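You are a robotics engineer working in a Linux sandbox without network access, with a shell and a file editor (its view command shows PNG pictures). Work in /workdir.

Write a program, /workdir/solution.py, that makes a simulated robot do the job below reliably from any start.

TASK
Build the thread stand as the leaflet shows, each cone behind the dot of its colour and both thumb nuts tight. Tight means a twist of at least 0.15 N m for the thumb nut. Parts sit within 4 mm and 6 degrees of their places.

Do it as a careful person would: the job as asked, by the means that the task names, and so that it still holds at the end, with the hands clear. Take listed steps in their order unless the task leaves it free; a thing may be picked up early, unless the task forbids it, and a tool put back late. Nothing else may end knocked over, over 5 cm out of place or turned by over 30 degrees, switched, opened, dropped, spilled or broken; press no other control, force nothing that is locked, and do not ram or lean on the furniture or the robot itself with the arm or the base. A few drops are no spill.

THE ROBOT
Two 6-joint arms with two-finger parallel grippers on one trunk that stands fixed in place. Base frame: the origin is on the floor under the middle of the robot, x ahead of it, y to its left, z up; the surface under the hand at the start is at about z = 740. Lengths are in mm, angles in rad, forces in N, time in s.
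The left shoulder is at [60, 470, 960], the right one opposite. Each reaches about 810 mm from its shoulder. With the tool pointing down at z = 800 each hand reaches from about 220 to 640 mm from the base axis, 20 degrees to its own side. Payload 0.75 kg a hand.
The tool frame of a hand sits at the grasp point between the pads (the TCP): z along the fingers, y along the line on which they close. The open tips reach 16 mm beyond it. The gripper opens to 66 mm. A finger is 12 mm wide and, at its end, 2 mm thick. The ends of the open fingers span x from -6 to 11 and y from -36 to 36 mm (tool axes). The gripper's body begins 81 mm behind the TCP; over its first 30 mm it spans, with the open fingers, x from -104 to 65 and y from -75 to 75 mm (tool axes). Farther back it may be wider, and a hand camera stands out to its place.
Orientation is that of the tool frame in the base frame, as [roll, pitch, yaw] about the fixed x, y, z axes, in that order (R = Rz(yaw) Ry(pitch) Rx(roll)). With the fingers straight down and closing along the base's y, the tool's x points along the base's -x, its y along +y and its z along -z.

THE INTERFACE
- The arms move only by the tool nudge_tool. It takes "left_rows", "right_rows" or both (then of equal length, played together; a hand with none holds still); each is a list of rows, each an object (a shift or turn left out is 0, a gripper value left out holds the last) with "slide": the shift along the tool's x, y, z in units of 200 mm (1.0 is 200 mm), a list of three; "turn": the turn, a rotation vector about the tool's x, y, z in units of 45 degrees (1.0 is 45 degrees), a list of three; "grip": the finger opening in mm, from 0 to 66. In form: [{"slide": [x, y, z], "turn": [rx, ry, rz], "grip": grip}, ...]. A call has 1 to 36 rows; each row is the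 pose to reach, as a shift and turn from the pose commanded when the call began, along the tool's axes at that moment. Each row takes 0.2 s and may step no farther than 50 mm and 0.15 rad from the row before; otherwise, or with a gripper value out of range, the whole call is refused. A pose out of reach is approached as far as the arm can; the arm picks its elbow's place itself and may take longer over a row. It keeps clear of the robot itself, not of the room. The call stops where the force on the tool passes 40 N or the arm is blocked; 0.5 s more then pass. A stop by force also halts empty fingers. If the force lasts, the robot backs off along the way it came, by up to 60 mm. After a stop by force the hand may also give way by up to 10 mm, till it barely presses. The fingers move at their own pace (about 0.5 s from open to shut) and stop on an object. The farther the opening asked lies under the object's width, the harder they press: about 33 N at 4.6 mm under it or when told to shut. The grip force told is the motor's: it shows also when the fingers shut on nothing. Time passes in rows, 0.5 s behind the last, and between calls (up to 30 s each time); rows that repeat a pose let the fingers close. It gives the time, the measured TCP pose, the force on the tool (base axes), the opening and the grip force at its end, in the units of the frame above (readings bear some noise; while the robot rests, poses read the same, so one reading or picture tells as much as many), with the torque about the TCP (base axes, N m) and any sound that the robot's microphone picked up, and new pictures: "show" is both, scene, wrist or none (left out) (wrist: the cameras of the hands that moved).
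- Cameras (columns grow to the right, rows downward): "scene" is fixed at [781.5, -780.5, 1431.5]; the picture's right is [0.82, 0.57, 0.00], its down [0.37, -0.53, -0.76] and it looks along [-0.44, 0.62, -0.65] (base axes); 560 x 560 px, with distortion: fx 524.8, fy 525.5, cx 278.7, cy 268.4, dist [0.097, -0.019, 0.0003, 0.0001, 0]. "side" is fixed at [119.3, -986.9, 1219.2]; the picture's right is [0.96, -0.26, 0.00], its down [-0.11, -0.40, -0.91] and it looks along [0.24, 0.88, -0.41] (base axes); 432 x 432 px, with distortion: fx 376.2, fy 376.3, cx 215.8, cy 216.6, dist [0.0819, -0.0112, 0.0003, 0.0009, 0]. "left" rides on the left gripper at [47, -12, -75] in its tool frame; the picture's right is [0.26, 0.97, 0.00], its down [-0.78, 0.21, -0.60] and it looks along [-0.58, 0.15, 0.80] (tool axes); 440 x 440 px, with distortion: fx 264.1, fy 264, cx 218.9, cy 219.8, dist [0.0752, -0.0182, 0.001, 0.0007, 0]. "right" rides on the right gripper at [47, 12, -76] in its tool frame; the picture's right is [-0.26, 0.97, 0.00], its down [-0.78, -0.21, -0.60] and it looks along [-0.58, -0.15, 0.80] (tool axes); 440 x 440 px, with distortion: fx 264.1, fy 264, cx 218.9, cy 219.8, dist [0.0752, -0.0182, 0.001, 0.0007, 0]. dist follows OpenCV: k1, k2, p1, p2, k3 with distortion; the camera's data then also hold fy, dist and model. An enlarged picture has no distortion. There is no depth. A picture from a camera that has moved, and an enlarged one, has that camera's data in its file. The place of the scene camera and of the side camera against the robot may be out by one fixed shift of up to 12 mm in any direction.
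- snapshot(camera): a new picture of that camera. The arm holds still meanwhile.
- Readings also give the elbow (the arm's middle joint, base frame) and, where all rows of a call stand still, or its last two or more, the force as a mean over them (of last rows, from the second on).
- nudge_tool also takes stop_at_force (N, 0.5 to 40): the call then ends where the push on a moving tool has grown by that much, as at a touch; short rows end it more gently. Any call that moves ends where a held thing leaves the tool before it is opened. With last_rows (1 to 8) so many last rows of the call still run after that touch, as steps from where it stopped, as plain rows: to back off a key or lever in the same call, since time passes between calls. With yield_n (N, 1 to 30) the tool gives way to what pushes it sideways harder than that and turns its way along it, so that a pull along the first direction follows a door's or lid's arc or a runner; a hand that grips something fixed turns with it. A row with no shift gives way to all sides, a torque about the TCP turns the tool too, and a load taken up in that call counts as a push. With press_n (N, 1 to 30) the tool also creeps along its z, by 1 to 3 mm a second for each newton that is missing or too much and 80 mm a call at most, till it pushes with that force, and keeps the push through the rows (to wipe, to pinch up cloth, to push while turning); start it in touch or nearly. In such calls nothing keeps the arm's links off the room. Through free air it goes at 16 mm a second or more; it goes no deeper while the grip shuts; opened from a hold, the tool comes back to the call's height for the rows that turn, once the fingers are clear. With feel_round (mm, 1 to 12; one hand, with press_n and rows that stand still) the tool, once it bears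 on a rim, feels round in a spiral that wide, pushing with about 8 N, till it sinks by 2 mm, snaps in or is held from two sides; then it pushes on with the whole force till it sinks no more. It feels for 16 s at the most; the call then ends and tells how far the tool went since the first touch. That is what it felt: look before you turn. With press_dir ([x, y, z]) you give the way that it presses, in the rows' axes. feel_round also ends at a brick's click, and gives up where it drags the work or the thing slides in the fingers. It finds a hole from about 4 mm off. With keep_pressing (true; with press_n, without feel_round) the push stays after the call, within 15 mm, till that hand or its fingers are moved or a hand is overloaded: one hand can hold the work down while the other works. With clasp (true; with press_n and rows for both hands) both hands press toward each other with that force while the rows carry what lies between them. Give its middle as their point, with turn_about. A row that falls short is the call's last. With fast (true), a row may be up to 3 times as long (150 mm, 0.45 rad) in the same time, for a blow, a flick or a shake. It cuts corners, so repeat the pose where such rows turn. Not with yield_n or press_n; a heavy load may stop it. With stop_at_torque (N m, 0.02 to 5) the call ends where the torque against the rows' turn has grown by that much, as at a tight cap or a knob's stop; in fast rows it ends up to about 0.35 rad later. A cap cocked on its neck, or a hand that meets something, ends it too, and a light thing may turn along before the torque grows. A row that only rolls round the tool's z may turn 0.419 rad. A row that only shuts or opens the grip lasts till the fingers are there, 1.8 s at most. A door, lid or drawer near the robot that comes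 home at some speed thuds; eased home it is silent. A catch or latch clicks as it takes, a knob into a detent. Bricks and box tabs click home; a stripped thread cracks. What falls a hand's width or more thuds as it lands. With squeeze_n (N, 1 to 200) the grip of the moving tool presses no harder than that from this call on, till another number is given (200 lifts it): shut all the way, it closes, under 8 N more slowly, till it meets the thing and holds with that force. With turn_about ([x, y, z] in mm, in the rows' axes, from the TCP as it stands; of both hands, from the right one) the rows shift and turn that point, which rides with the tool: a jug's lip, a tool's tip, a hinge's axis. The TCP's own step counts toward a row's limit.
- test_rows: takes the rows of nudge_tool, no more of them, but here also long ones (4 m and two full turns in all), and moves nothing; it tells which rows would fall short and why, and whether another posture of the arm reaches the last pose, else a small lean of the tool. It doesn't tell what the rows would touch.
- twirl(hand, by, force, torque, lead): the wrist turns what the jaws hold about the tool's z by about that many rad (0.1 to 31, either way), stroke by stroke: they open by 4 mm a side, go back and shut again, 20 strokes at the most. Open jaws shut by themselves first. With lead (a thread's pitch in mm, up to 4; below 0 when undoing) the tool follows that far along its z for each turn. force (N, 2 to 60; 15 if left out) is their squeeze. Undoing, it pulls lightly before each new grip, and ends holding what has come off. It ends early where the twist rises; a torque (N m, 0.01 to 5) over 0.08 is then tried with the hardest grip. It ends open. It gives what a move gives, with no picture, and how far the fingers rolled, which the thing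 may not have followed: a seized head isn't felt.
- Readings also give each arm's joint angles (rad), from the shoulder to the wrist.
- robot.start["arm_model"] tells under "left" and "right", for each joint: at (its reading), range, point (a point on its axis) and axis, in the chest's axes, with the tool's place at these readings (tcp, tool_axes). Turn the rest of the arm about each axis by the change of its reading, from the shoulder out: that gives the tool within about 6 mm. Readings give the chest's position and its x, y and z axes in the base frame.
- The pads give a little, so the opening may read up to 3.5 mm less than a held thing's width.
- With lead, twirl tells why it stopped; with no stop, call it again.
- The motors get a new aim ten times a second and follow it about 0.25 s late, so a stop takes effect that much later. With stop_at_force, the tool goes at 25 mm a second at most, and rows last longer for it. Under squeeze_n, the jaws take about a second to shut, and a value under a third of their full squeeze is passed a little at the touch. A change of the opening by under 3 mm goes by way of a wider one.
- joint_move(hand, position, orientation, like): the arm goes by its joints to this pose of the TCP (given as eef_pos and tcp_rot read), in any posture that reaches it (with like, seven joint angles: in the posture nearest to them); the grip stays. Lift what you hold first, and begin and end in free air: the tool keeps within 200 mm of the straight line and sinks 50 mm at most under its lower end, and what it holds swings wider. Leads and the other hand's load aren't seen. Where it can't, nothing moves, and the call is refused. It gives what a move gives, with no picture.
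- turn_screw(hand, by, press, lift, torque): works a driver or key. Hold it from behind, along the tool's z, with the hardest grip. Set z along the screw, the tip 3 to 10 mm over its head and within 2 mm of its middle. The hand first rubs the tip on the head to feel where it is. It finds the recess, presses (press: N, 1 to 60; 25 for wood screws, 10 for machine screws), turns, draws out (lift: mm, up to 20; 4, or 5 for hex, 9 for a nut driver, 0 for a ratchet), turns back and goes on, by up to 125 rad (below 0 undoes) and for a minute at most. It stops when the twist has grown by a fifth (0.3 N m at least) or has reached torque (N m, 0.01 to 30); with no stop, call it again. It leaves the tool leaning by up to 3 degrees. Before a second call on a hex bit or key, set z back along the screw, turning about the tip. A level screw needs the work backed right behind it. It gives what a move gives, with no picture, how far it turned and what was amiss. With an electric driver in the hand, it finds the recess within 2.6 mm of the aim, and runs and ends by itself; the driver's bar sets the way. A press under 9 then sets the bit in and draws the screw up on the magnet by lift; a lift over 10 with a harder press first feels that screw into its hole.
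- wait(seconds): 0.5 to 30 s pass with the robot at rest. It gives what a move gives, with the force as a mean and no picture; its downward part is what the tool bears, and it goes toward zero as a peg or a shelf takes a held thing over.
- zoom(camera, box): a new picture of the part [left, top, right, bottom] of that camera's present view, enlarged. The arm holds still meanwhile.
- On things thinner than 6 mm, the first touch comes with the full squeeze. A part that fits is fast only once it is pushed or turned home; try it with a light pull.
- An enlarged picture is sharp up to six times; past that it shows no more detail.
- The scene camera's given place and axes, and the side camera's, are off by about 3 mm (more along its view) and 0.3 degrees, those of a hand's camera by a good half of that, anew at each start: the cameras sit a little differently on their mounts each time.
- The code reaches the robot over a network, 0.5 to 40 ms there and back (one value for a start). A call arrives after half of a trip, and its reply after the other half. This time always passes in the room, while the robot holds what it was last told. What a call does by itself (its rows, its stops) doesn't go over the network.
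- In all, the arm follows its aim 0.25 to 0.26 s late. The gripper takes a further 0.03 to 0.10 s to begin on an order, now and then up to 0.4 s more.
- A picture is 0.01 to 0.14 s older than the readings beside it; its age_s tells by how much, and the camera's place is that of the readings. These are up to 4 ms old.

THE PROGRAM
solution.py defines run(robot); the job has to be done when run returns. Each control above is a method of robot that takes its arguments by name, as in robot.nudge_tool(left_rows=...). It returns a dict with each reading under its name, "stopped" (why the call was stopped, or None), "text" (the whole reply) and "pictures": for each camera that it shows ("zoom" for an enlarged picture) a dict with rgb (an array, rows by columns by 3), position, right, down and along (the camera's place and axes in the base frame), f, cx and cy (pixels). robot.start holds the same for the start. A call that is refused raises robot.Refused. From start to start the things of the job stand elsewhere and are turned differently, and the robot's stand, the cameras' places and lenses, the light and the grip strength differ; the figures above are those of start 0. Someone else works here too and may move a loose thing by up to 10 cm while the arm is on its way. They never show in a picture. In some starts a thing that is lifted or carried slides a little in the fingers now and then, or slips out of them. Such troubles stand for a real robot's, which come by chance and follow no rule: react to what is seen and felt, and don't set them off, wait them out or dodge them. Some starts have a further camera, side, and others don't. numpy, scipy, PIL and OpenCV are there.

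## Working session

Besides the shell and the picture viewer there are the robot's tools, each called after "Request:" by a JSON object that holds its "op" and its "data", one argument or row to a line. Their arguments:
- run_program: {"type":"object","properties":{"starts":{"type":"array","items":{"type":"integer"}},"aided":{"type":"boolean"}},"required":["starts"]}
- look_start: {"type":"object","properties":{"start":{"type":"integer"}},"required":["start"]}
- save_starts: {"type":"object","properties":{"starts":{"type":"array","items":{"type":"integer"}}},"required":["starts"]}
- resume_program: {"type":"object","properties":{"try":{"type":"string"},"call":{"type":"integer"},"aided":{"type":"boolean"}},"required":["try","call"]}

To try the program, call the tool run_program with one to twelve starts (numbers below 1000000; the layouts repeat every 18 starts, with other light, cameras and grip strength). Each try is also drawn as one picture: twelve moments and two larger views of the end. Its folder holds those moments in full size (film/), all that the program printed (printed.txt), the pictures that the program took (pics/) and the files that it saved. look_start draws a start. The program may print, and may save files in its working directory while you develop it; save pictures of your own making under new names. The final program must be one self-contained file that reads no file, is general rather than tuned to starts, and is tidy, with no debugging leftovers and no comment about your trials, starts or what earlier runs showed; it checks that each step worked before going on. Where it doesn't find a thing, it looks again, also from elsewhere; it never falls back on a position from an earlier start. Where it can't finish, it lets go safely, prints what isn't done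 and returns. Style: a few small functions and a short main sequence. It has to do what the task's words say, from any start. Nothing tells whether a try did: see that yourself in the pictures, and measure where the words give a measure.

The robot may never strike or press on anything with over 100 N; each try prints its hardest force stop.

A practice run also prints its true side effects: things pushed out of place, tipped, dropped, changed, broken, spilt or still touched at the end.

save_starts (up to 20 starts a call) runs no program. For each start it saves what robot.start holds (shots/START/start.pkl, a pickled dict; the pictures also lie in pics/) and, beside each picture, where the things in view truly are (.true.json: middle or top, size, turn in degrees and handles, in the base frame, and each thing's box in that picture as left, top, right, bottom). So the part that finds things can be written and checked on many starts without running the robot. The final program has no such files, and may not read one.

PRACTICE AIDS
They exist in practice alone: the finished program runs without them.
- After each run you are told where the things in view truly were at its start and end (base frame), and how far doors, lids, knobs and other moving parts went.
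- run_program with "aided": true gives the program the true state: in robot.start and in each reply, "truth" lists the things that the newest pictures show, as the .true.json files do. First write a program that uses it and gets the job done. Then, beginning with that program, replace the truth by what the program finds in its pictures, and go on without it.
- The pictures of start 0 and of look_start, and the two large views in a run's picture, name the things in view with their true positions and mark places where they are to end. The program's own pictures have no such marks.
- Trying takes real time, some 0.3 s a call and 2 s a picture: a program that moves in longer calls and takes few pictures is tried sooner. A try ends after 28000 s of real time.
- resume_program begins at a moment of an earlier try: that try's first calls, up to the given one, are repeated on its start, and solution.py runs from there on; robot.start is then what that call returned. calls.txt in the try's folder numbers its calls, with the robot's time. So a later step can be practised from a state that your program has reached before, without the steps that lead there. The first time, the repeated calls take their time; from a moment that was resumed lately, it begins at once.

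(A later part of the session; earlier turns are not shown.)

```bash
cd /workdir && sed -n 205,226p src/20_vision.py; sed -n 1,62p src/30_models.py; cat src/40_arm.py
```

```text
        else:
            cos, sin = (xx - yy) * gain, 2 * xy * gain
        total += (cv2.filter2D(cos, -1, band * np.cos(angle)) + cv2.filter2D(sin, -1, band * np.sin(angle))) / band.sum()
    return total / len(rings)


def best_rectangle(feature, corner, step, patches):
    """Best level pose, lying roughly crosswise, for weighted patches (x, y, half x, half y, weight) on a plan."""
    half = int(max(np.hypot(abs(x) + a, abs(y) + b) for x, y, a, b, _ in patches) / step) + 2
    rows, columns = np.mgrid[-half:half + 1, -half:half + 1] * step
    results = []
    for yaw in radians(np.arange(-126, -53, 2)):
        u, v = columns * np.cos(yaw) + rows * np.sin(yaw), rows * np.cos(yaw) - columns * np.sin(yaw)
        kernel = sum(weight * np.clip(np.minimum(a - abs(u - x), b - abs(v - y)) / step + 0.5, 0, 1)
                     for x, y, a, b, weight in patches)
        response = cv2.filter2D(feature.astype(np.float32), -1, kernel / kernel.clip(0).sum(),
                                borderType=cv2.BORDER_CONSTANT)
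        _, merit, _, (column, row) = cv2.minMaxLoc(response)
        results.append((merit, shift(corner + step * np.array([column, row, 0])) @ spin(2, yaw)))
    return max(results, key=lambda result: result[0])[1]


# ------------------------------------------------------------------- parts

TABLE, PLATE, SPINDLE_TOP, PIN_TOP, SOCKET_TOP, POST_FOOT = 740.0, 16.0, 101.0, 36.0, 45.6, 16.0
TRAY_FLOOR, TRAY_RIM, LEAFLET_SLOPE = 6.0, 12.0, radians(55)
SPINDLES = [(x, 11.0) for x in (109.5, 36.5, -36.5, -109.5)]
SOCKETS = [(160.0, 11.0), (-160.0, 11.0)]
PIN, DOT_ROW, PITCH = (0.0, -37.0), -40.0, 1.0
BASE_SOLIDS = ([(*at, 4, PLATE, 4, SPINDLE_TOP) for at in SPINDLES] + [(*PIN, 2.6, PLATE, 2.6, PIN_TOP)]
               + [(*at, 15, PLATE, 15, SOCKET_TOP) for at in SOCKETS])
HUES = {'red': 357, 'yellow': 44, 'green': 132, 'blue': 228}


def box(pose, half_x, half_y, low, high, corner=0.0):
    """A body with rounded upright edges: its middle's pose, its half sizes and the rounding."""
    return pose @ up((low + high) / 2), np.array([half_x, half_y, (high - low) / 2]), corner


def corners(body, margin=0.0):
    pose, half, corner = body
    ring = arc((0, 0, 0), 1.03, 0, 12)[:, :2]
    ring = np.sign(ring) * (half[:2] - corner) + ring * (corner + margin)
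    return put(pose, [(*xy, side * (half[2] + margin)) for xy in ring for side in (1, -1)])


def block_outline(eye, half_x, half_y, low, high, spacing):
    top, foot = (rectangle((0, 0, z), half_x, half_y, 0, spacing, 1.0) for z in (high, low))
    edges = [top[facing(top, eye) | (eye[2] > high)], foot[facing(foot, eye)]]
    for i, j in itertools.product((1, -1), repeat=2):
        if i * eye[0] > half_x or j * eye[1] > half_y:
            edges.append(line((i * half_x, j * half_y, low), (i * half_x, j * half_y, high), 0, int(high - low) // 6))
    return np.vstack(edges)


def grips(height, leans, depth=10.0):
    """Tool poses that take a part at a height on its axis, so far beyond the TCP."""
    return up(height) @ pointing(0, radians(leans)) @ up(-depth)


class Round:
    """A kind of turned part. It is made of frustums (r0, z0, r1, z1) and shows circles (radius, z, shade),
    the top face's two first; all but the first may have ribs (number, share of the radius). Tone is the
    range of the top face's brightness against the ground, width what the fingers span at the grip's height."""
    turns = spin(2, radians(np.arange(0, 360, 15)))

    def __init__(self, name, solids, rings, tone, width, grip, ribs=(0, 0)):
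        self.name, self.rings, self.tone, self.width, self.ribs = name, rings, tone, width, ribs
        self.grips = grips(grip, [0, -10, 10, -20, 20, -30, 30, -40, 40, -50, 50, -60, 60, -70, 72, 84])
        self.height, self.radius = solids[-1][3], max(solid[0] for solid in solids)
        self.solids = np.array([(0, 0, *solid) for solid in solids], float)
        self.solids[:, 2::2] *= 1 - 2 * ribs[1]
        self.spheres, self.bodies = [], []
        for r0, z0, r1, z1 in solids:
            cuts = np.linspace((r0, z0), (r1, z1), 2 + int(r0 - r1) // 2)
            for (radius, low), (_, high) in zip(cuts, cuts[1:]):
                self.bodies.append(box(np.eye(4), radius, radius, low, high, radius))
                self.spheres.append((0, 0, high, radius))

    def outline(self, eye, relief=1):
        edges = [arc((0, 0, z), radius, shade) for radius, z, shade in self.rings]
        if self.ribs[0]:
            edges[1:] = [ribbed(radius, z, self.ribs[0], relief * self.ribs[1]) for radius, z, _ in self.rings[1:]]
        else:
# --------------------------------------------------------------------- arm

SAG = radians([0, 0.135, 0.11, 0.5, 0.4, 0])                # per N m of weight
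FRICTION = radians([0.14, 0.1, 0.12, 0.24, 0.3, 0.25])      # how far a joint trails its aim
LOAD_FRICTION = radians([0, 0.09, 0.1, 0.1, 0.1, 0])        # more of that per N m
BACKLASH = radians([0.02, 0.01, 0.04, 0.05, 0.05, 0.07])
OPEN = 66.0
FINGER_SPHERES = [(4.5, 1, 15, 1.2), (6.5, 3, 6, 2.3), (9, 5.7, -5, 3.3), (11, 9, -16, 5), (13, 12, -28, 7),
                  (17, 17, -43, 10), (12, 17, -60, 11)]
HAND_SPHERES = [(0, y, -90, 21) for y in range(-57, 58, 19)] + [
    (15, 0, -94, 22), (-15, 0, -94, 22), (54, 14, -86, 15), (54, -14, -86, 15), (40, 0, -108, 20), (-80, 0, -120, 36),
    (-50, 0, -128, 28), (-15, 26, -116, 24), (-15, -26, -116, 24), (0, 0, -135, 38), (0, 0, -168, 38)]


def hand_spheres(gap):
    return HAND_SPHERES + [(x * across, (gap / 2 + y) * side, z, radius) for x, y, z, radius in FINGER_SPHERES
                           for across in (-1, 0, 1) for side in (1, -1)]


class Arm:
    """One arm. Its joint angles are the readings plus the calibrated offsets."""

    def __init__(self, robot, side):
        self.robot, self.side = robot, side
        self.errors = np.zeros(14)      # joint offsets, camera mount, flex of shoulder and elbow
        self.reading, self.play, self.way = None, np.zeros(6), np.zeros(6)
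        self.trim = np.zeros((2, 6))    # learnt additions to sag and friction
        self.load = self.hold = None    # the part in the fingers and its pose in the tool's frame
        self.note(robot.start)
        self.aim = self.read_pose
        self.start_view = View(robot.start['pictures'][side])
        self.mount = inv(self.read_pose) @ self.start_view.pose

    def note(self, reply):
        self.reply = reply
        self.gap = reply[self.side + '_finger_gap']
        self.read_pose = shift(reply[self.side + '_eef_pos'])
        self.read_pose[:3, :3] = Rotation.from_euler('xyz', reply[self.side + '_tcp_rot']).as_matrix()
        before, self.reading = self.reading, inverse(self.side, self.read_pose)
        if before is not None:
            self.play = np.clip(self.play + before - self.reading, -BACKLASH, BACKLASH)
        if self.load:
            self.load.pose = self.tool @ self.hold

    def settle(self, aim=None):
        """Commands a pose outright; without one, that in which the arm now rests."""
        if aim is None:
            aim, self.trim[0] = forward(self.side, self.reading - SAG * weight_torque(self.reading)), 0
        self.aim, angles = aim, Rotation.from_matrix(aim[:3, :3]).as_euler('xyz')
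        self.note(self.robot.joint_move(hand=self.side, position=aim[:3, 3].tolist(), orientation=angles.tolist(),
                                        like=list(self.reply[self.side + '_joint angles'])))

    def has_lost_load(self):
        return self.load and self.gap < self.load.kind.width - 6

    def leeway(self, q):
        """How far each joint is from its nearer limit."""
        low, high = JOINT_LIMITS + self.errors[:6]
        return np.minimum(q - low, high - q)

    def nearest(self, tools):
        """Joint angles for tool poses, cut to the joints' limits."""
        return inverse(self.side, tools).clip(*(JOINT_LIMITS + self.errors[:6]))

    def offsets(self, q, errors=None):
        errors = self.errors if errors is None else errors
        return errors[:6] + weight_torque(q) * np.r_[0, errors[12:], 0, 0, 0]

    @property
    def q(self):
        return self.reading + self.play + self.offsets(self.reading)

    @property
    def tool(self):
        return forward(self.side, self.q)

    def camera(self, joints, errors):
        return forward(self.side, joints + self.offsets(joints, errors)) @ self.mount @ twist(errors[6:12])

    def look(self, part, margin):
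        """A picture enlarged to a part and so many mm around it."""
        whole = self.start_view
        whole.pose = self.camera(self.reading + self.play, self.errors)
        edges, pixels, _ = projected(whole, part.kind.outline, part.pose)
        if len(edges) < 8:
            return self.picture()
        margin *= whole.scale(put(part.pose, edges[:, :3].mean(0)))
        half = np.clip((np.ptp(pixels, axis=0).max() / 2 + margin) / whole.size, 1 / 12, 1 / 2)
        middle = np.clip((pixels.min(0) + pixels.max(0)) / 2 / whole.size, half, 1 - half)
        return self.picture(np.r_[middle - half, middle + half])

    def picture(self, box=(0, 0, 1, 1)):
        """A picture from this hand, with the fingers masked out."""
        box = np.multiply(box, self.start_view.size).round().tolist()
        view = View(self.robot.zoom(camera=self.side, box=box)['pictures']['zoom'])
        view.joints = self.reading + self.play
        view.pose = self.camera(view.joints, self.errors)
        pad = self.gap / 2 + (1.2 if self.load else 0)
        finger = np.array([(side * x, pad + y, z) for side in (1, -1) for x, y, z in
                           [(8, -1.5, 18.5), (8, 4, 18.5), (28, 5, -42), (28, 29, -42), (20, 7, -70), (20, 29, -70)]])
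        return view.without([put(self.tool, finger * [1, side, 1]) for side in (1, -1)])

    def spheres(self, q, gap, loaded):
        """Centres and radii of spheres that fill the hand, its load and the forearm."""
        hand = hand_spheres(gap)
        if self.load and loaded:
            hand += [(*put(self.hold, sphere[:3]), sphere[3]) for sphere in self.load.kind.spheres]
        hand = np.array(hand)
        _, wrist, tool = links(self.side, q)
        forearm = put(wrist, [(0, 0, -z) for z in range(0, 250, 50)])
        return np.concatenate([put(tool, hand[:, :3]), forearm], -2), np.r_[hand[:, 3], [38] * 5]

    @property
    def bodies(self):
        return [box(shift(centre), r, r, -r, r, r) for centre, r in zip(*self.spheres(self.q, self.gap, False))]

    def lengths(self, path):
        """How many plain rows each stretch of a joint path takes."""
        steps = np.linspace([self.q, *path[:-1]], path, 9)
        poses = forward(self.side, steps)
        moves = untwist((inv(poses[:-1]) @ poses[1:]).reshape(-1, 4, 4)).reshape(8, -1, 2, 3)
        return np.maximum(8 * (norm(moves, axis=-1) / [45, 0.14]).max((0, 2)), abs(steps[-1] - steps[0]).max(1) / 0.2)

    def aims(self, path, counts):
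        """Poses to command so that the soft joints follow a path; the last comes twice."""
        steps = np.vstack([np.linspace(a, b, count + 1)[1:] for a, b, count in zip([self.q, *path], path, counts)])
        steps, ways = np.vstack([steps, steps[-1]]), [np.zeros(6)]
        for change in np.diff([self.q, *steps], axis=0):
            ways.append(np.clip(ways[-1] + change / radians(0.08), -1, 1))
        ways, self.way, torque = np.array(ways[1:]), ways[-1], weight_torque(steps)
        lead = ways * (FRICTION + LOAD_FRICTION * abs(torque) + self.trim[1]) - SAG * torque + self.trim[0]
        return forward(self.side, steps - self.offsets(steps) + ways * BACKLASH + lead)

    def learn(self, goal):
        """Trims the allowance for sag and friction by where the joints came to rest."""
        miss = np.clip(goal - self.q, -0.015, 0.015) * (abs(self.way) > 0.9)
        self.trim = np.clip(self.trim + [0.4 * miss, 0.2 * miss * self.way], -0.03, 0.03)

    def rows(self, aims, grip=None):
        """Rows for nudge_tool that lead through these poses."""
        steps = untwist(inv(self.aim) @ aims)
        self.aim = aims[-1]
        return [{'slide': (step[:3] / 200).tolist(), 'turn': (step[3:] / (pi / 4)).tolist(),
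                 **({} if grip is None else {'grip': float(grip)})} for step in steps]


def send(aims, grip=None, **options):
    """Commands one or both arms through poses."""
    arm, poses = next(iter(aims.items()))
    for first in range(0, len(poses), 36):
        rows = {arm.side + '_rows': arm.rows(aims[arm][first:first + 36], grip) for arm in aims}
        reply = arm.robot.nudge_tool(**rows, **options)
        for arm in aims:
            arm.note(reply)
        if reply['stopped'] and 'stop_at_torque' not in options:
            raise Trouble(reply['stopped'])


def set_fingers(arms, grip):
    send({arm: arm.aim[None] for arm in arms}, grip)


def roll(arm, angle, **options):
    """Screws the tool about its own axis, and gives the twist against it at the end in N m; infinite after a stop."""
    start, before = arm.aim, arm.reading[5]
    angles = np.r_[np.linspace(0, angle, 2 + int(abs(angle) / 0.4))[1:], angle, angle]
    send({arm: start @ spin(2, angles) @ up(PITCH * angles / 2 / pi)}, **options)
    if arm.reply['stopped']:
        arm.settle(start @ spin(2, arm.reading[5] - before))
        return np.inf
    return -arm.read_pose[:3, 2] @ arm.reply[arm.side + '_torque']


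def follow(paths, grip=None, pace=2.0, free=True):
    """Leads one or both arms along joint paths, in step."""
    counts = (np.max([arm.lengths(path) for arm, path in paths.items()], 0) / pace).astype(int) + 1
    send({arm: arm.aims(path, counts) for arm, path in paths.items()}, grip, fast=True)
    if free:
        for arm, path in paths.items():
            arm.learn(path[-1])


def glide(tools, grip=None, pace=0.5, free=True):
    """Takes one or both tools straight to poses."""
    paths = {arm: np.unwrap([arm.q, *inverse(arm.side, between(arm.tool, tool))], axis=0) for arm, tool in tools.items()}
    count = min(len(path) for path in paths.values()) - 1
    follow({arm: path[-count:] for arm, path in paths.items()}, grip, pace, free)


def steer(tools, tolerance, grip=None, point=(0, 0, 10)):
    """Glides and corrects until a point of the first tool is within a tolerance along x, y and z."""
    arm, tool = next(iter(tools.items()))
    tool, trim = forward(arm.side, inverse(arm.side, tool)), arm.trim
    for _ in range(6):
        glide(tools, grip)
        miss = put(tool, point) - put(arm.tool, point)
        log('steer', miss)
        if norm(miss / tolerance) < 1:
            return
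    arm.trim = trim
```

```bash
cd /workdir && cat src/50_world.py src/60_plan.py
```

```text
# ------------------------------------------------------------------- bench

ERROR_SPREAD = np.r_[radians([2, 2, 2, 2.5, 2.5, 2.5]), 2, 2, 2, radians([0.25] * 3), radians([0.03, 0.05])]
SIGHT_SPREAD = np.r_[0.3, 0.3, 0.3, radians([0.07] * 3)]


class Bench:
    """What is known of the robot's errors and of the things on the table."""

    def __init__(self, robot):
        self.robot = robot
        self.arms = [Arm(robot, side) for side in SIDES]
        self.place = np.zeros(3)        # x, y and heading of the base
        self.doubt = np.diag(np.r_[ERROR_SPREAD, ERROR_SPREAD, 100, 100, 1] ** 2)
        self.colours, self.parts, self.fixtures, self.trays = [], [], [], []
        self.leaflet = self.rack = None
        self.worktop = None             # the stretch of table that the trays span
        self.reserved = []              # room where nothing is to be set down
        self.missing = []               # parts that were not found again
        self.random = np.random.default_rng(0)

    @property
    def base(self):
        return shift([*self.place[:2], TABLE]) @ spin(2, self.place[2])

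    @property
    def loose(self):
        """The turned parts that stand on the table."""
        return [part for part in self.parts if isinstance(part.kind, Round) and not part.seated]

    def in_rack(self, part):
        return part.kind is POST and distances(part.pose[None, :3, 3], [self.rack]).min() < 0 and slant(part.pose) < 0.2

    def other(self, arm):
        return self.arms[1 - self.arms.index(arm)]

    def calibrate(self, arm, view, match, moved=0.0):
        """Kalman update of an arm's errors and the base's place from one sighting of the base."""
        seen = inv(view.pose) @ match.pose
        carry = np.kron(np.eye(2), seen[:3, :3])
        carry[:3, 3:] = np.cross(seen[:3, 3], seen[:3, :3], axis=0)
        noise = carry @ inv(match.information) @ carry.T + np.diag(SIGHT_SPREAD ** 2)
        own = np.r_[14 * self.arms.index(arm) + np.arange(14), 28:31]
        self.doubt += np.diag(np.r_[0.005 * ERROR_SPREAD, 0.005 * ERROR_SPREAD, moved, moved, moved / 150] ** 2)

        def miss(x):
            base = shift([*x[14:16], TABLE]) @ spin(2, x[16])
            return untwist(inv(arm.camera(view.joints, x[:14])) @ base @ inv(seen))

        state = before = np.r_[self.arms[0].errors, self.arms[1].errors, self.place]
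        slopes = np.zeros((6, len(state)))
        for _ in range(3):
            now = miss(state[own])
            slopes[:, own] = np.transpose([miss(state[own] + step) - now for step in 1e-5 * np.eye(17)]) / 1e-5
            gain = self.doubt @ slopes.T @ inv(slopes @ self.doubt @ slopes.T + noise)
            state = before - gain @ (now - slopes @ (state - before))
        self.doubt -= gain @ slopes @ self.doubt
        self.doubt = (self.doubt + self.doubt.T) / 2
        former = self.base
        self.arms[0].errors, self.arms[1].errors, self.place = np.split(state, [14, 28])
        for part in self.parts:
            part.pose = self.base @ inv(former) @ part.pose if part.seated else part.pose
        view.pose = arm.camera(view.joints, arm.errors)

    def bodies(self, ignored=None):
        """All that a hand must keep clear of."""
        bodies = [box(np.eye(4), 2000, 2000, 0, TABLE), box(np.eye(4), 182, 650, 0, 835),
                  box(self.base, 177, 55, 0, PLATE, 14), *self.fixtures]
        bodies += [box(self.base @ shift([x, y, 0]), min(r, 11), min(r, 11), low, high, 2.5)
                   for x, y, r, low, _, high in BASE_SOLIDS]
        skipped = [ignored] + [arm.load for arm in self.arms]
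        return bodies + [body for part in self.parts if part not in skipped for body in part.bodies]

    def floor(self, pose):
        """The height of what a loose part stands on."""
        for frame, half, height in [(self.base, (177, 55), PLATE)] + [(t, (115, 157), TRAY_FLOOR) for t in self.trays]:
            if (abs((inv(frame) @ pose)[:2, 3]) < half).all():
                return TABLE + height
        return TABLE

    def masked(self, view, wanted=None):
        """A view without the parts that may hide the wanted part, or the base."""
        near = [part for part in self.parts if wanted is None or part.top[2] > wanted.pose[2, 3] + 5
                and apart(shift(part.top), view.pose) < apart(shift(wanted.top), view.pose) - 8]
        return view.without([corners(body, 2) for part in near for body in part.bodies])

    def sight_base(self, arm, moved=1.0):
        """Improves the calibration and the base's place; false if the base is plainly not where it was."""
        view = self.masked(arm.picture())
        match = fit(view, base_outline, self.base, [8, 8, 8, 2, 2, 2], [14, 9, 5, 3, 2])
        log('base', arm.side, match.share, match.count, untwist(inv(self.base) @ match.pose) * [1, 1, 1, 57, 57, 57], view=view if self.parts else None, shape=base_outline, pose=match.pose)
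        if match.share > 0.65 and match.count > 45:
            self.calibrate(arm, view, match, moved)
        return match.share > 0.45 or match.count <= 40 * match.share

    def note_fixtures(self, views):
        self.trays = [find_tray(views, side) for side in SIDES]
        rack, sheet = self.trays[0] @ shift([0, 118, 0]), find_leaflet(views)
        self.leaflet, self.rack = box(sheet, 215, 153, -6, 4), box(rack, 75, 18, 0, TRAY_FLOOR + RACK.height)
        prop = shift([*sheet[:2, 3], TABLE]) @ spin(2, heading(sheet)) @ shift([0, 60, 0])
        self.fixtures = [self.rack, box(find_wall(views) @ shift([-200, 0, 0]), 205, 900, 0, 900),
                         self.leaflet, box(prop, 190, 70, 0, 120)]
        self.fixtures += [box(self.trays[0] @ shift([x, 60, 0]), 2.3, 2.3, 0, 14, 2.3) for x in (-70, 0, 70)]
        bar, brims = find_bar(views).pose, []
        for tray, x, y in [(tray, 118, 160) for tray in self.trays] + [(up(TABLE - bar[2, 3]) @ bar, 182, 30)]:
            brims.append(put(tray, rectangle((0, 0, 0), x, y, 0, 10)[:, :3])[:, :2])
            self.fixtures += [box(tray, x, y, 0, TRAY_FLOOR - 3)]
            self.fixtures += [box(tray @ shift([side * (x - 2.5), 0, 0]), 2.5, y, 0, TRAY_RIM) for side in (1, -1)]
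            self.fixtures += [box(tray @ shift([0, side * (y - 2.5), 0]), x, 2.5, 0, TRAY_RIM) for side in (1, -1)]
        self.worktop = cv2.convexHull(np.float32(np.vstack(brims)))
        self.parts += [Part(POST, rack @ spin(2, yaw) @ shift([50, 0, TRAY_FLOOR])) for yaw in (0, pi)]

    def note_bar(self, views):
        if any(part.kind is BAR and part.seated for part in self.parts):
            return
        match = find_bar(views)
        log('bar', match.share, match.pose[:3, 3])
        if match.share > 0.35:
            self.parts = [part for part in self.parts if part.kind is not BAR] + [Part(BAR, match.pose)]

    def note_round_parts(self, views):
        """Replaces the loose turned parts by those that these views show."""
        former, self.missing = self.loose + self.missing, []
        self.parts = [part for part in self.parts if part not in former]
        sockets = [box(self.base @ shift([*at, 0]), 11, 11, PLATE, SOCKET_TOP) for at in SOCKETS]
        views = [view.without([corners(body, 2) for body in sockets + [self.leaflet]]) for view in views]
        for kind in (CONE, DISH, HOLDER, NUT, BOBBIN):
            found = [(match, view) for view in views
                     for match in find_round(self.masked(view), kind, (170, -700), (700, 1400))]
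            for match, view in sorted(found, key=lambda pair: -pair[0].count * pair[0].share):
                pose = lowered(view, kind, match.pose, self.floor(match.pose))
                if distances(pose[None, :3, 3] + [0, 0, 4], [b for p in self.parts for b in p.bodies]).min() > 6:
                    part = Part(kind, pose, cone_colour(view, pose) if kind is CONE else None)
                    leaning = (old for old in alike(former, part) if slant(old.pose) > 0.2 and norm(old.top - part.top) < 8)
                    self.parts.append(next(leaning, part))
        former.sort(key=lambda part: -min([apart(part.pose, twin.pose) for twin in alike(self.loose, part)] + [999]))
        for part in former:
            if len(alike(self.loose + self.missing, part)) < len(alike(former, part)):
                (self.parts if self.search(part, views) else self.missing).append(part)

    def note_posts(self, views):
        """Checks that the loose posts are where they last rested, and else searches for them."""
        views = [view.without([corners(self.rack, 2)]) for view in views]
        for post in (part for part in self.parts if part.kind is POST and not part.seated):
            match = cross_check(views, POST, post.home, [4, 4, 0.1, 0.3, 0.3, 2], [12, 8, 5, 3])
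            post.pose = find_ends(views, post.pose) if match.share < 0.5 and self.search(post, views) else match.pose

    def search(self, part, views):
        """Looks for a fallen part ever farther from the way along which it was carried; true if it is found."""
        views = [self.masked(view) for view in views]
        spots = shift([*itertools.product(range(200, 801, 50), range(-700, 701, 50), [0])])
        for spot in spots[np.argsort(apart(spots, part.home) + apart(spots, part.pose))[:130]]:
            match = find_fallen(views, part.kind, up(self.floor(spot)) @ spot)
            if match.share > 0.6:
                part.pose = part.home = match.pose
                return True
        return False


def alike(parts, sample):
    return [part for part in parts if part.kind is sample.kind and part.colour == sample.colour]


def lowered(view, kind, pose, floor):
    """A sighted pose moved along the line of sight until it stands on a floor."""
    sight = put(pose, [0, 0, kind.height]) - view.pose[:3, 3]
    return shift(sight * (floor - pose[2, 3]) / sight[2]) @ pose


def cone_colour(view, pose):
    return colour_name(colour_at(view, put(pose, arc((0, 0, 97), 19, 0)[:, :3])))


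def distances(points, bodies):
    """From each point to each body; negative inside."""
    poses, halves, rounding = (np.array(column, np.float32) for column in zip(*bodies))
    frames = inv(poses)
    x, y, z = (abs(np.float32(points) @ frames[:, i, :3].T + frames[:, i, 3]) - halves[:, i] for i in range(3))

    def joined(a, b):
        return np.hypot(a.clip(0), b.clip(0)) + np.maximum(a, b).clip(None, 0)

    return joined(joined(x + rounding, y + rounding) - rounding, z)


# ---------------------------------------------------------------- planning

STANDOFF, NUT_REACH = 50.0, 546.0


def clearances(arm, q, gap, bodies, loaded=False):
    """From each of the arm's spheres to each body near them, for any number of postures."""
    centres, radii = arm.spheres(q, gap, loaded)
    some = centres.reshape(-1, len(radii), 3)[:, ::7].reshape(-1, 3)
    near = distances(np.unique((some / 40).round() * 40, axis=0), bodies).min(0)
    return distances(centres, [body for body, far in zip(bodies, near) if far < max(near.min(), 0) + 150]) - radii[:, None]


def cost_of(arm, tools, gap, bodies):
    """How awkward each tool pose is; infinite where it is out of reach or blocked. Plans leave a reserve."""
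    q, reserve = inverse(arm.side, tools), bool(arm.load)
    cost, ok = np.full(q.shape[:-1], np.inf), arm.leeway(q).min(-1) > -0.05 * reserve
    if ok.any():
        room = clearances(arm, q[ok], gap, bodies).min(-2)
        strain = 30 * ((0.25 - arm.leeway(q[ok])).clip(0) ** 2).sum(-1) + 0.1 * abs(q[ok][:, 5])
        cost[ok] = np.where(room.min(-1) > -3 * reserve, ((10 - room).clip(0) ** 2).sum(-1) / 10 + strain, np.inf)
    return cost


def visit_cost(arm, tools, kind, lift, bodies):
    """The cost of coming to tool poses with open fingers and of lifting from them, or the reverse."""
    gap = opening(kind)
    return (cost_of(arm, tools, gap, bodies) + cost_of(arm, tools @ up(-STANDOFF / 2), gap, bodies) / 2
            + cost_of(arm, tools @ up(-STANDOFF), OPEN, bodies) / 2 + cost_of(arm, up(lift) @ tools, gap, bodies) / 2)


def opening(kind):
    return kind.width + 11


def room_along(arm, path, gap, bodies):
    """The least clearance on a joint path, leaving out what is as near at one of its ends."""
    steps = np.vstack([np.linspace(a, b, 3 + int(abs(b - a).max() / 0.05)) for a, b in zip(path, path[1:])])
    room = clearances(arm, steps, gap, bodies, True)
    return room[room < np.minimum(room[0], room[-1]) - 2].min(initial=99)


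def way_up(arm, q, gap, bodies):
    """Postures that rise from one, after a step aside if something is close over it."""
    options = []
    for aside in [np.zeros(3), *arc((0, 0, 5), 20, 0, 8)[:, :3], *arc((0, 0, 5), 45, 0, 8)[:, :3]]:
        way = arm.nearest(shift(aside) @ up(np.arange(0 if aside.any() else 50, 301, 50)) @ forward(arm.side, q))
        options.append((min(room_along(arm, [q, *way], gap, bodies), 15) - norm(aside) / 7, way))
        if options[0][0] > 8:
            break
    return max(options, key=lambda option: option[0])[1]


def travel(bench, arm, goal, grip=None):
    """Moves an arm to a posture, rising as high as it must to keep clear of things."""
    bodies, gap, options = bench.bodies() + bench.other(arm).bodies, max(arm.gap, grip or 0), []
    rise, fall = (way_up(arm, end, gap, bodies) for end in (arm.q, goal))
    for first, last in sorted(itertools.product((0, 1, 2, 3, 4, 5, 7), repeat=2), key=sum):
        path = [*rise[:first], *fall[:last][::-1], goal]
        options.append((room_along(arm, [arm.q, *path], gap, bodies), path))
        if options[-1][0] > 30:
            break
    room, path = max(options, key=lambda option: option[0] - len(option[1]) / 10)
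    log('travel', room, len(path), len(rise), len(fall)) if room < 10 or len(rise) + len(fall) > 12 else None
    if room < 0:
        raise Trouble('there is no free way for the %s arm' % arm.side)
    follow({arm: path}, grip, 0.6 if room < 20 else 1.2 if arm.load else 1.8)


def posture(arm, x, y, z, yaw, lean):
    """Joint angles for a pose of the left hand, or its mirror image for the right; in degrees."""
    side = SIDES[arm.side]
    return arm.nearest(shift([x, side * y, z]) @ pointing(radians(-side * yaw), radians(lean)))


def park(bench, arm):
    rest = posture(arm, 270, 450, 1060, 0, 0)
    if abs(arm.q - rest).max() > 0.1:
        travel(bench, arm, rest)


def call_up(bench, arm):
    """Clears the table for one arm."""
    if not bench.other(arm).load:
        park(bench, bench.other(arm))


@dataclass
class Seat:
    """Where a part belongs: its pose on the base, and how far above that it meets its pin or socket."""
    kind: object
    place: np.ndarray
    depth: float
    colour: str = None
    part: Part = None

    @property
    def grips(self):
        return self.kind.grips[:5 if self.kind is POST else 8]


def best_carry(bench, part, start, end, depth, grips):
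    """The cheapest (cost, arm, grip in the part's frame) to take a part from one pose to another."""
    bodies, options = bench.bodies(part), []
    choices = part.kind.turns[:, None] @ grips
    for arm in bench.arms:
        cost = visit_cost(arm, start @ choices, part.kind, 45, bodies)
        if np.isfinite(cost).any():
            cost += visit_cost(arm, end @ choices, part.kind, depth + 20, bodies).min(0) + 0.1 * np.arange(len(grips)) ** 2
        best = np.unravel_index(cost.argmin(), cost.shape)
        options.append((cost[best], arm, choices[best]))
    return min(options, key=lambda option: option[0])


def best_turn(bench, arm, pose, depth):
    """The cheapest (cost, turn of the part) to put a part at a pose as it is held."""
    kind = arm.load.kind
    cost = visit_cost(arm, up(3) @ pose @ kind.turns @ inv(arm.hold), kind, depth + 10, bench.bodies())
    return cost.min(), kind.turns[cost.argmin()]


def best_relay(bench, part, seat):
    """The cheapest (cost, arm, grip) to take a part to a spot from where it can go on to its seat, if it has one."""
    options = [(np.inf, None, None)]
    for spot in free_spots(bench, part):
        cost, arm, grip = best_carry(bench, part, part.pose, spot, 30, part.kind.grips)
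        options.append((cost + (cost < np.inf and onward_cost(bench, part, spot, seat)), arm, grip))
    return min(options, key=lambda option: option[0])


def onward_cost(bench, part, spot, seat):
    return 2 * best_carry(bench, part, spot, bench.base @ seat.place, seat.depth, seat.grips)[0] if seat else 0


def best_handover(bench, part, seat):
    """Giver, its grip, the taker's grip and the part's pose for passing a part from hand to hand."""
    bodies, kind = bench.bodies(part), part.kind
    giver = min(bench.arms, key=lambda arm: 0 if arm.load else norm(shoulder(arm.side) - part.top))
    taker, choices = bench.other(giver), kind.turns[:, None] @ kind.grips
    if giver.load:
        misfit = norm((giver.hold @ choices)[..., :3, :3] - np.eye(3), axis=(2, 3))
        fetch = np.where(misfit == misfit.min(), 0, np.inf)
    else:
        fetch = visit_cost(giver, part.pose @ choices, kind, 45, bodies)
    bring = visit_cost(taker, bench.base @ seat.place @ choices, kind, seat.depth + 20, bodies)
    bring[:], bring[:, len(seat.grips):] = bring.min(0), np.inf
    middles = shift([(x, y, 900) for x in (300, 360, 420) for y in (-60, 0, 60)])
    meetings, options = (middles[:, None] @ Round.turns[::2]).reshape(-1, 4, 4), [(np.inf,)]
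    gives, takes = ([(choice, cost + visit_cost(arm, meetings @ choice, kind, 0, bodies))
                     for choice, cost in zip(choices[costs < np.inf], costs[costs < np.inf])]
                    for arm, costs in ((giver, fetch), (taker, bring)))
    hand = np.array(hand_spheres(opening(kind)))
    for (give, first), (take, second) in itertools.product(gives, takes):
        spans = norm(put(give, hand[:, :3])[:, None] - put(take, hand[:, :3]), axis=2)
        room = (spans - hand[:, 3] - hand[:, 3:]).min()
        if room > 8:
            options.append(((first + second).min() - min(room, 30) / 5, give, take, meetings[(first + second).argmin()]))
    cost, *plan = min(options, key=lambda option: option[0])
    if np.isinf(cost):
        raise Trouble('the %s cannot be passed from hand to hand' % kind.name)
    return giver, *plan


def best_slide(bench):
    """The shortest free shift of the base after which an upright hand reaches each nut."""
    slides = np.array([(x, y, 0) for x in range(-150, 1, 5) for y in range(-150, 151, 5)])
    sockets = put(shift(slides) @ bench.base, [(*at, 0) for at in SOCKETS])
    reach = np.min([norm((sockets - shoulder(side))[..., :2], axis=2) for side in SIDES], 0).max(1)
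    rim = put(bench.base, rectangle((0, 0, 10), 177, 55, 0, 10, 14)[:, :3])
    cost = norm(slides, axis=1) + 10 * (reach - NUT_REACH + 8 * slides.any(1)).clip(0)
    for slide in slides[np.argsort(cost)]:
        if not slide.any() or distances(np.vstack(np.linspace(rim, rim + slide, 9)[1:]), bench.fixtures).min() > 3:
            return slide


def free_spots(bench, part):
    """Poses where a part could stand in between, those that both arms reach well first."""
    spots = shift([(x, y, 0) for x in range(250, 600, 12) for y in range(-264, 265, 24)])
    spots[:, 2, 3] = [bench.floor(spot) for spot in spots]
    brim = shift(arc((0, 0, 0), min(part.kind.radius, 20), 0, 6)[:, :3])
    level = [all(bench.floor(point) == spot[2, 3] for point in spot @ brim) for spot in spots]
    bodies = bench.bodies(part) + bench.reserved
    upright = [box(pose, *half[:2], -900, 900, corner) if slant(pose) < 0.1 else (pose, half, corner)
               for pose, half, corner in bodies]
    tall = np.array([corners(body)[:, 2].max() for body in bodies]) > spots[:, 2, 3:] + 2
    room = np.where(tall, distances(spots[:, :3, 3], upright), np.inf).min(1) - part.kind.radius
    cost = np.hypot(spots[:, 0, 3] - 60, abs(spots[:, 1, 3]) + 470) - 3 * room.clip(None, 30)
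    chosen = []
    for i in np.argsort(cost):
        inside = cv2.pointPolygonTest(bench.worktop, spots[i, :2, 3].tolist(), True) - part.kind.radius
        if level[i] and min(room[i], inside) > 8 and all(apart(spots[i], other) > 40 for other in chosen):
            chosen.append(spots[i])
    return chosen[:10]
```

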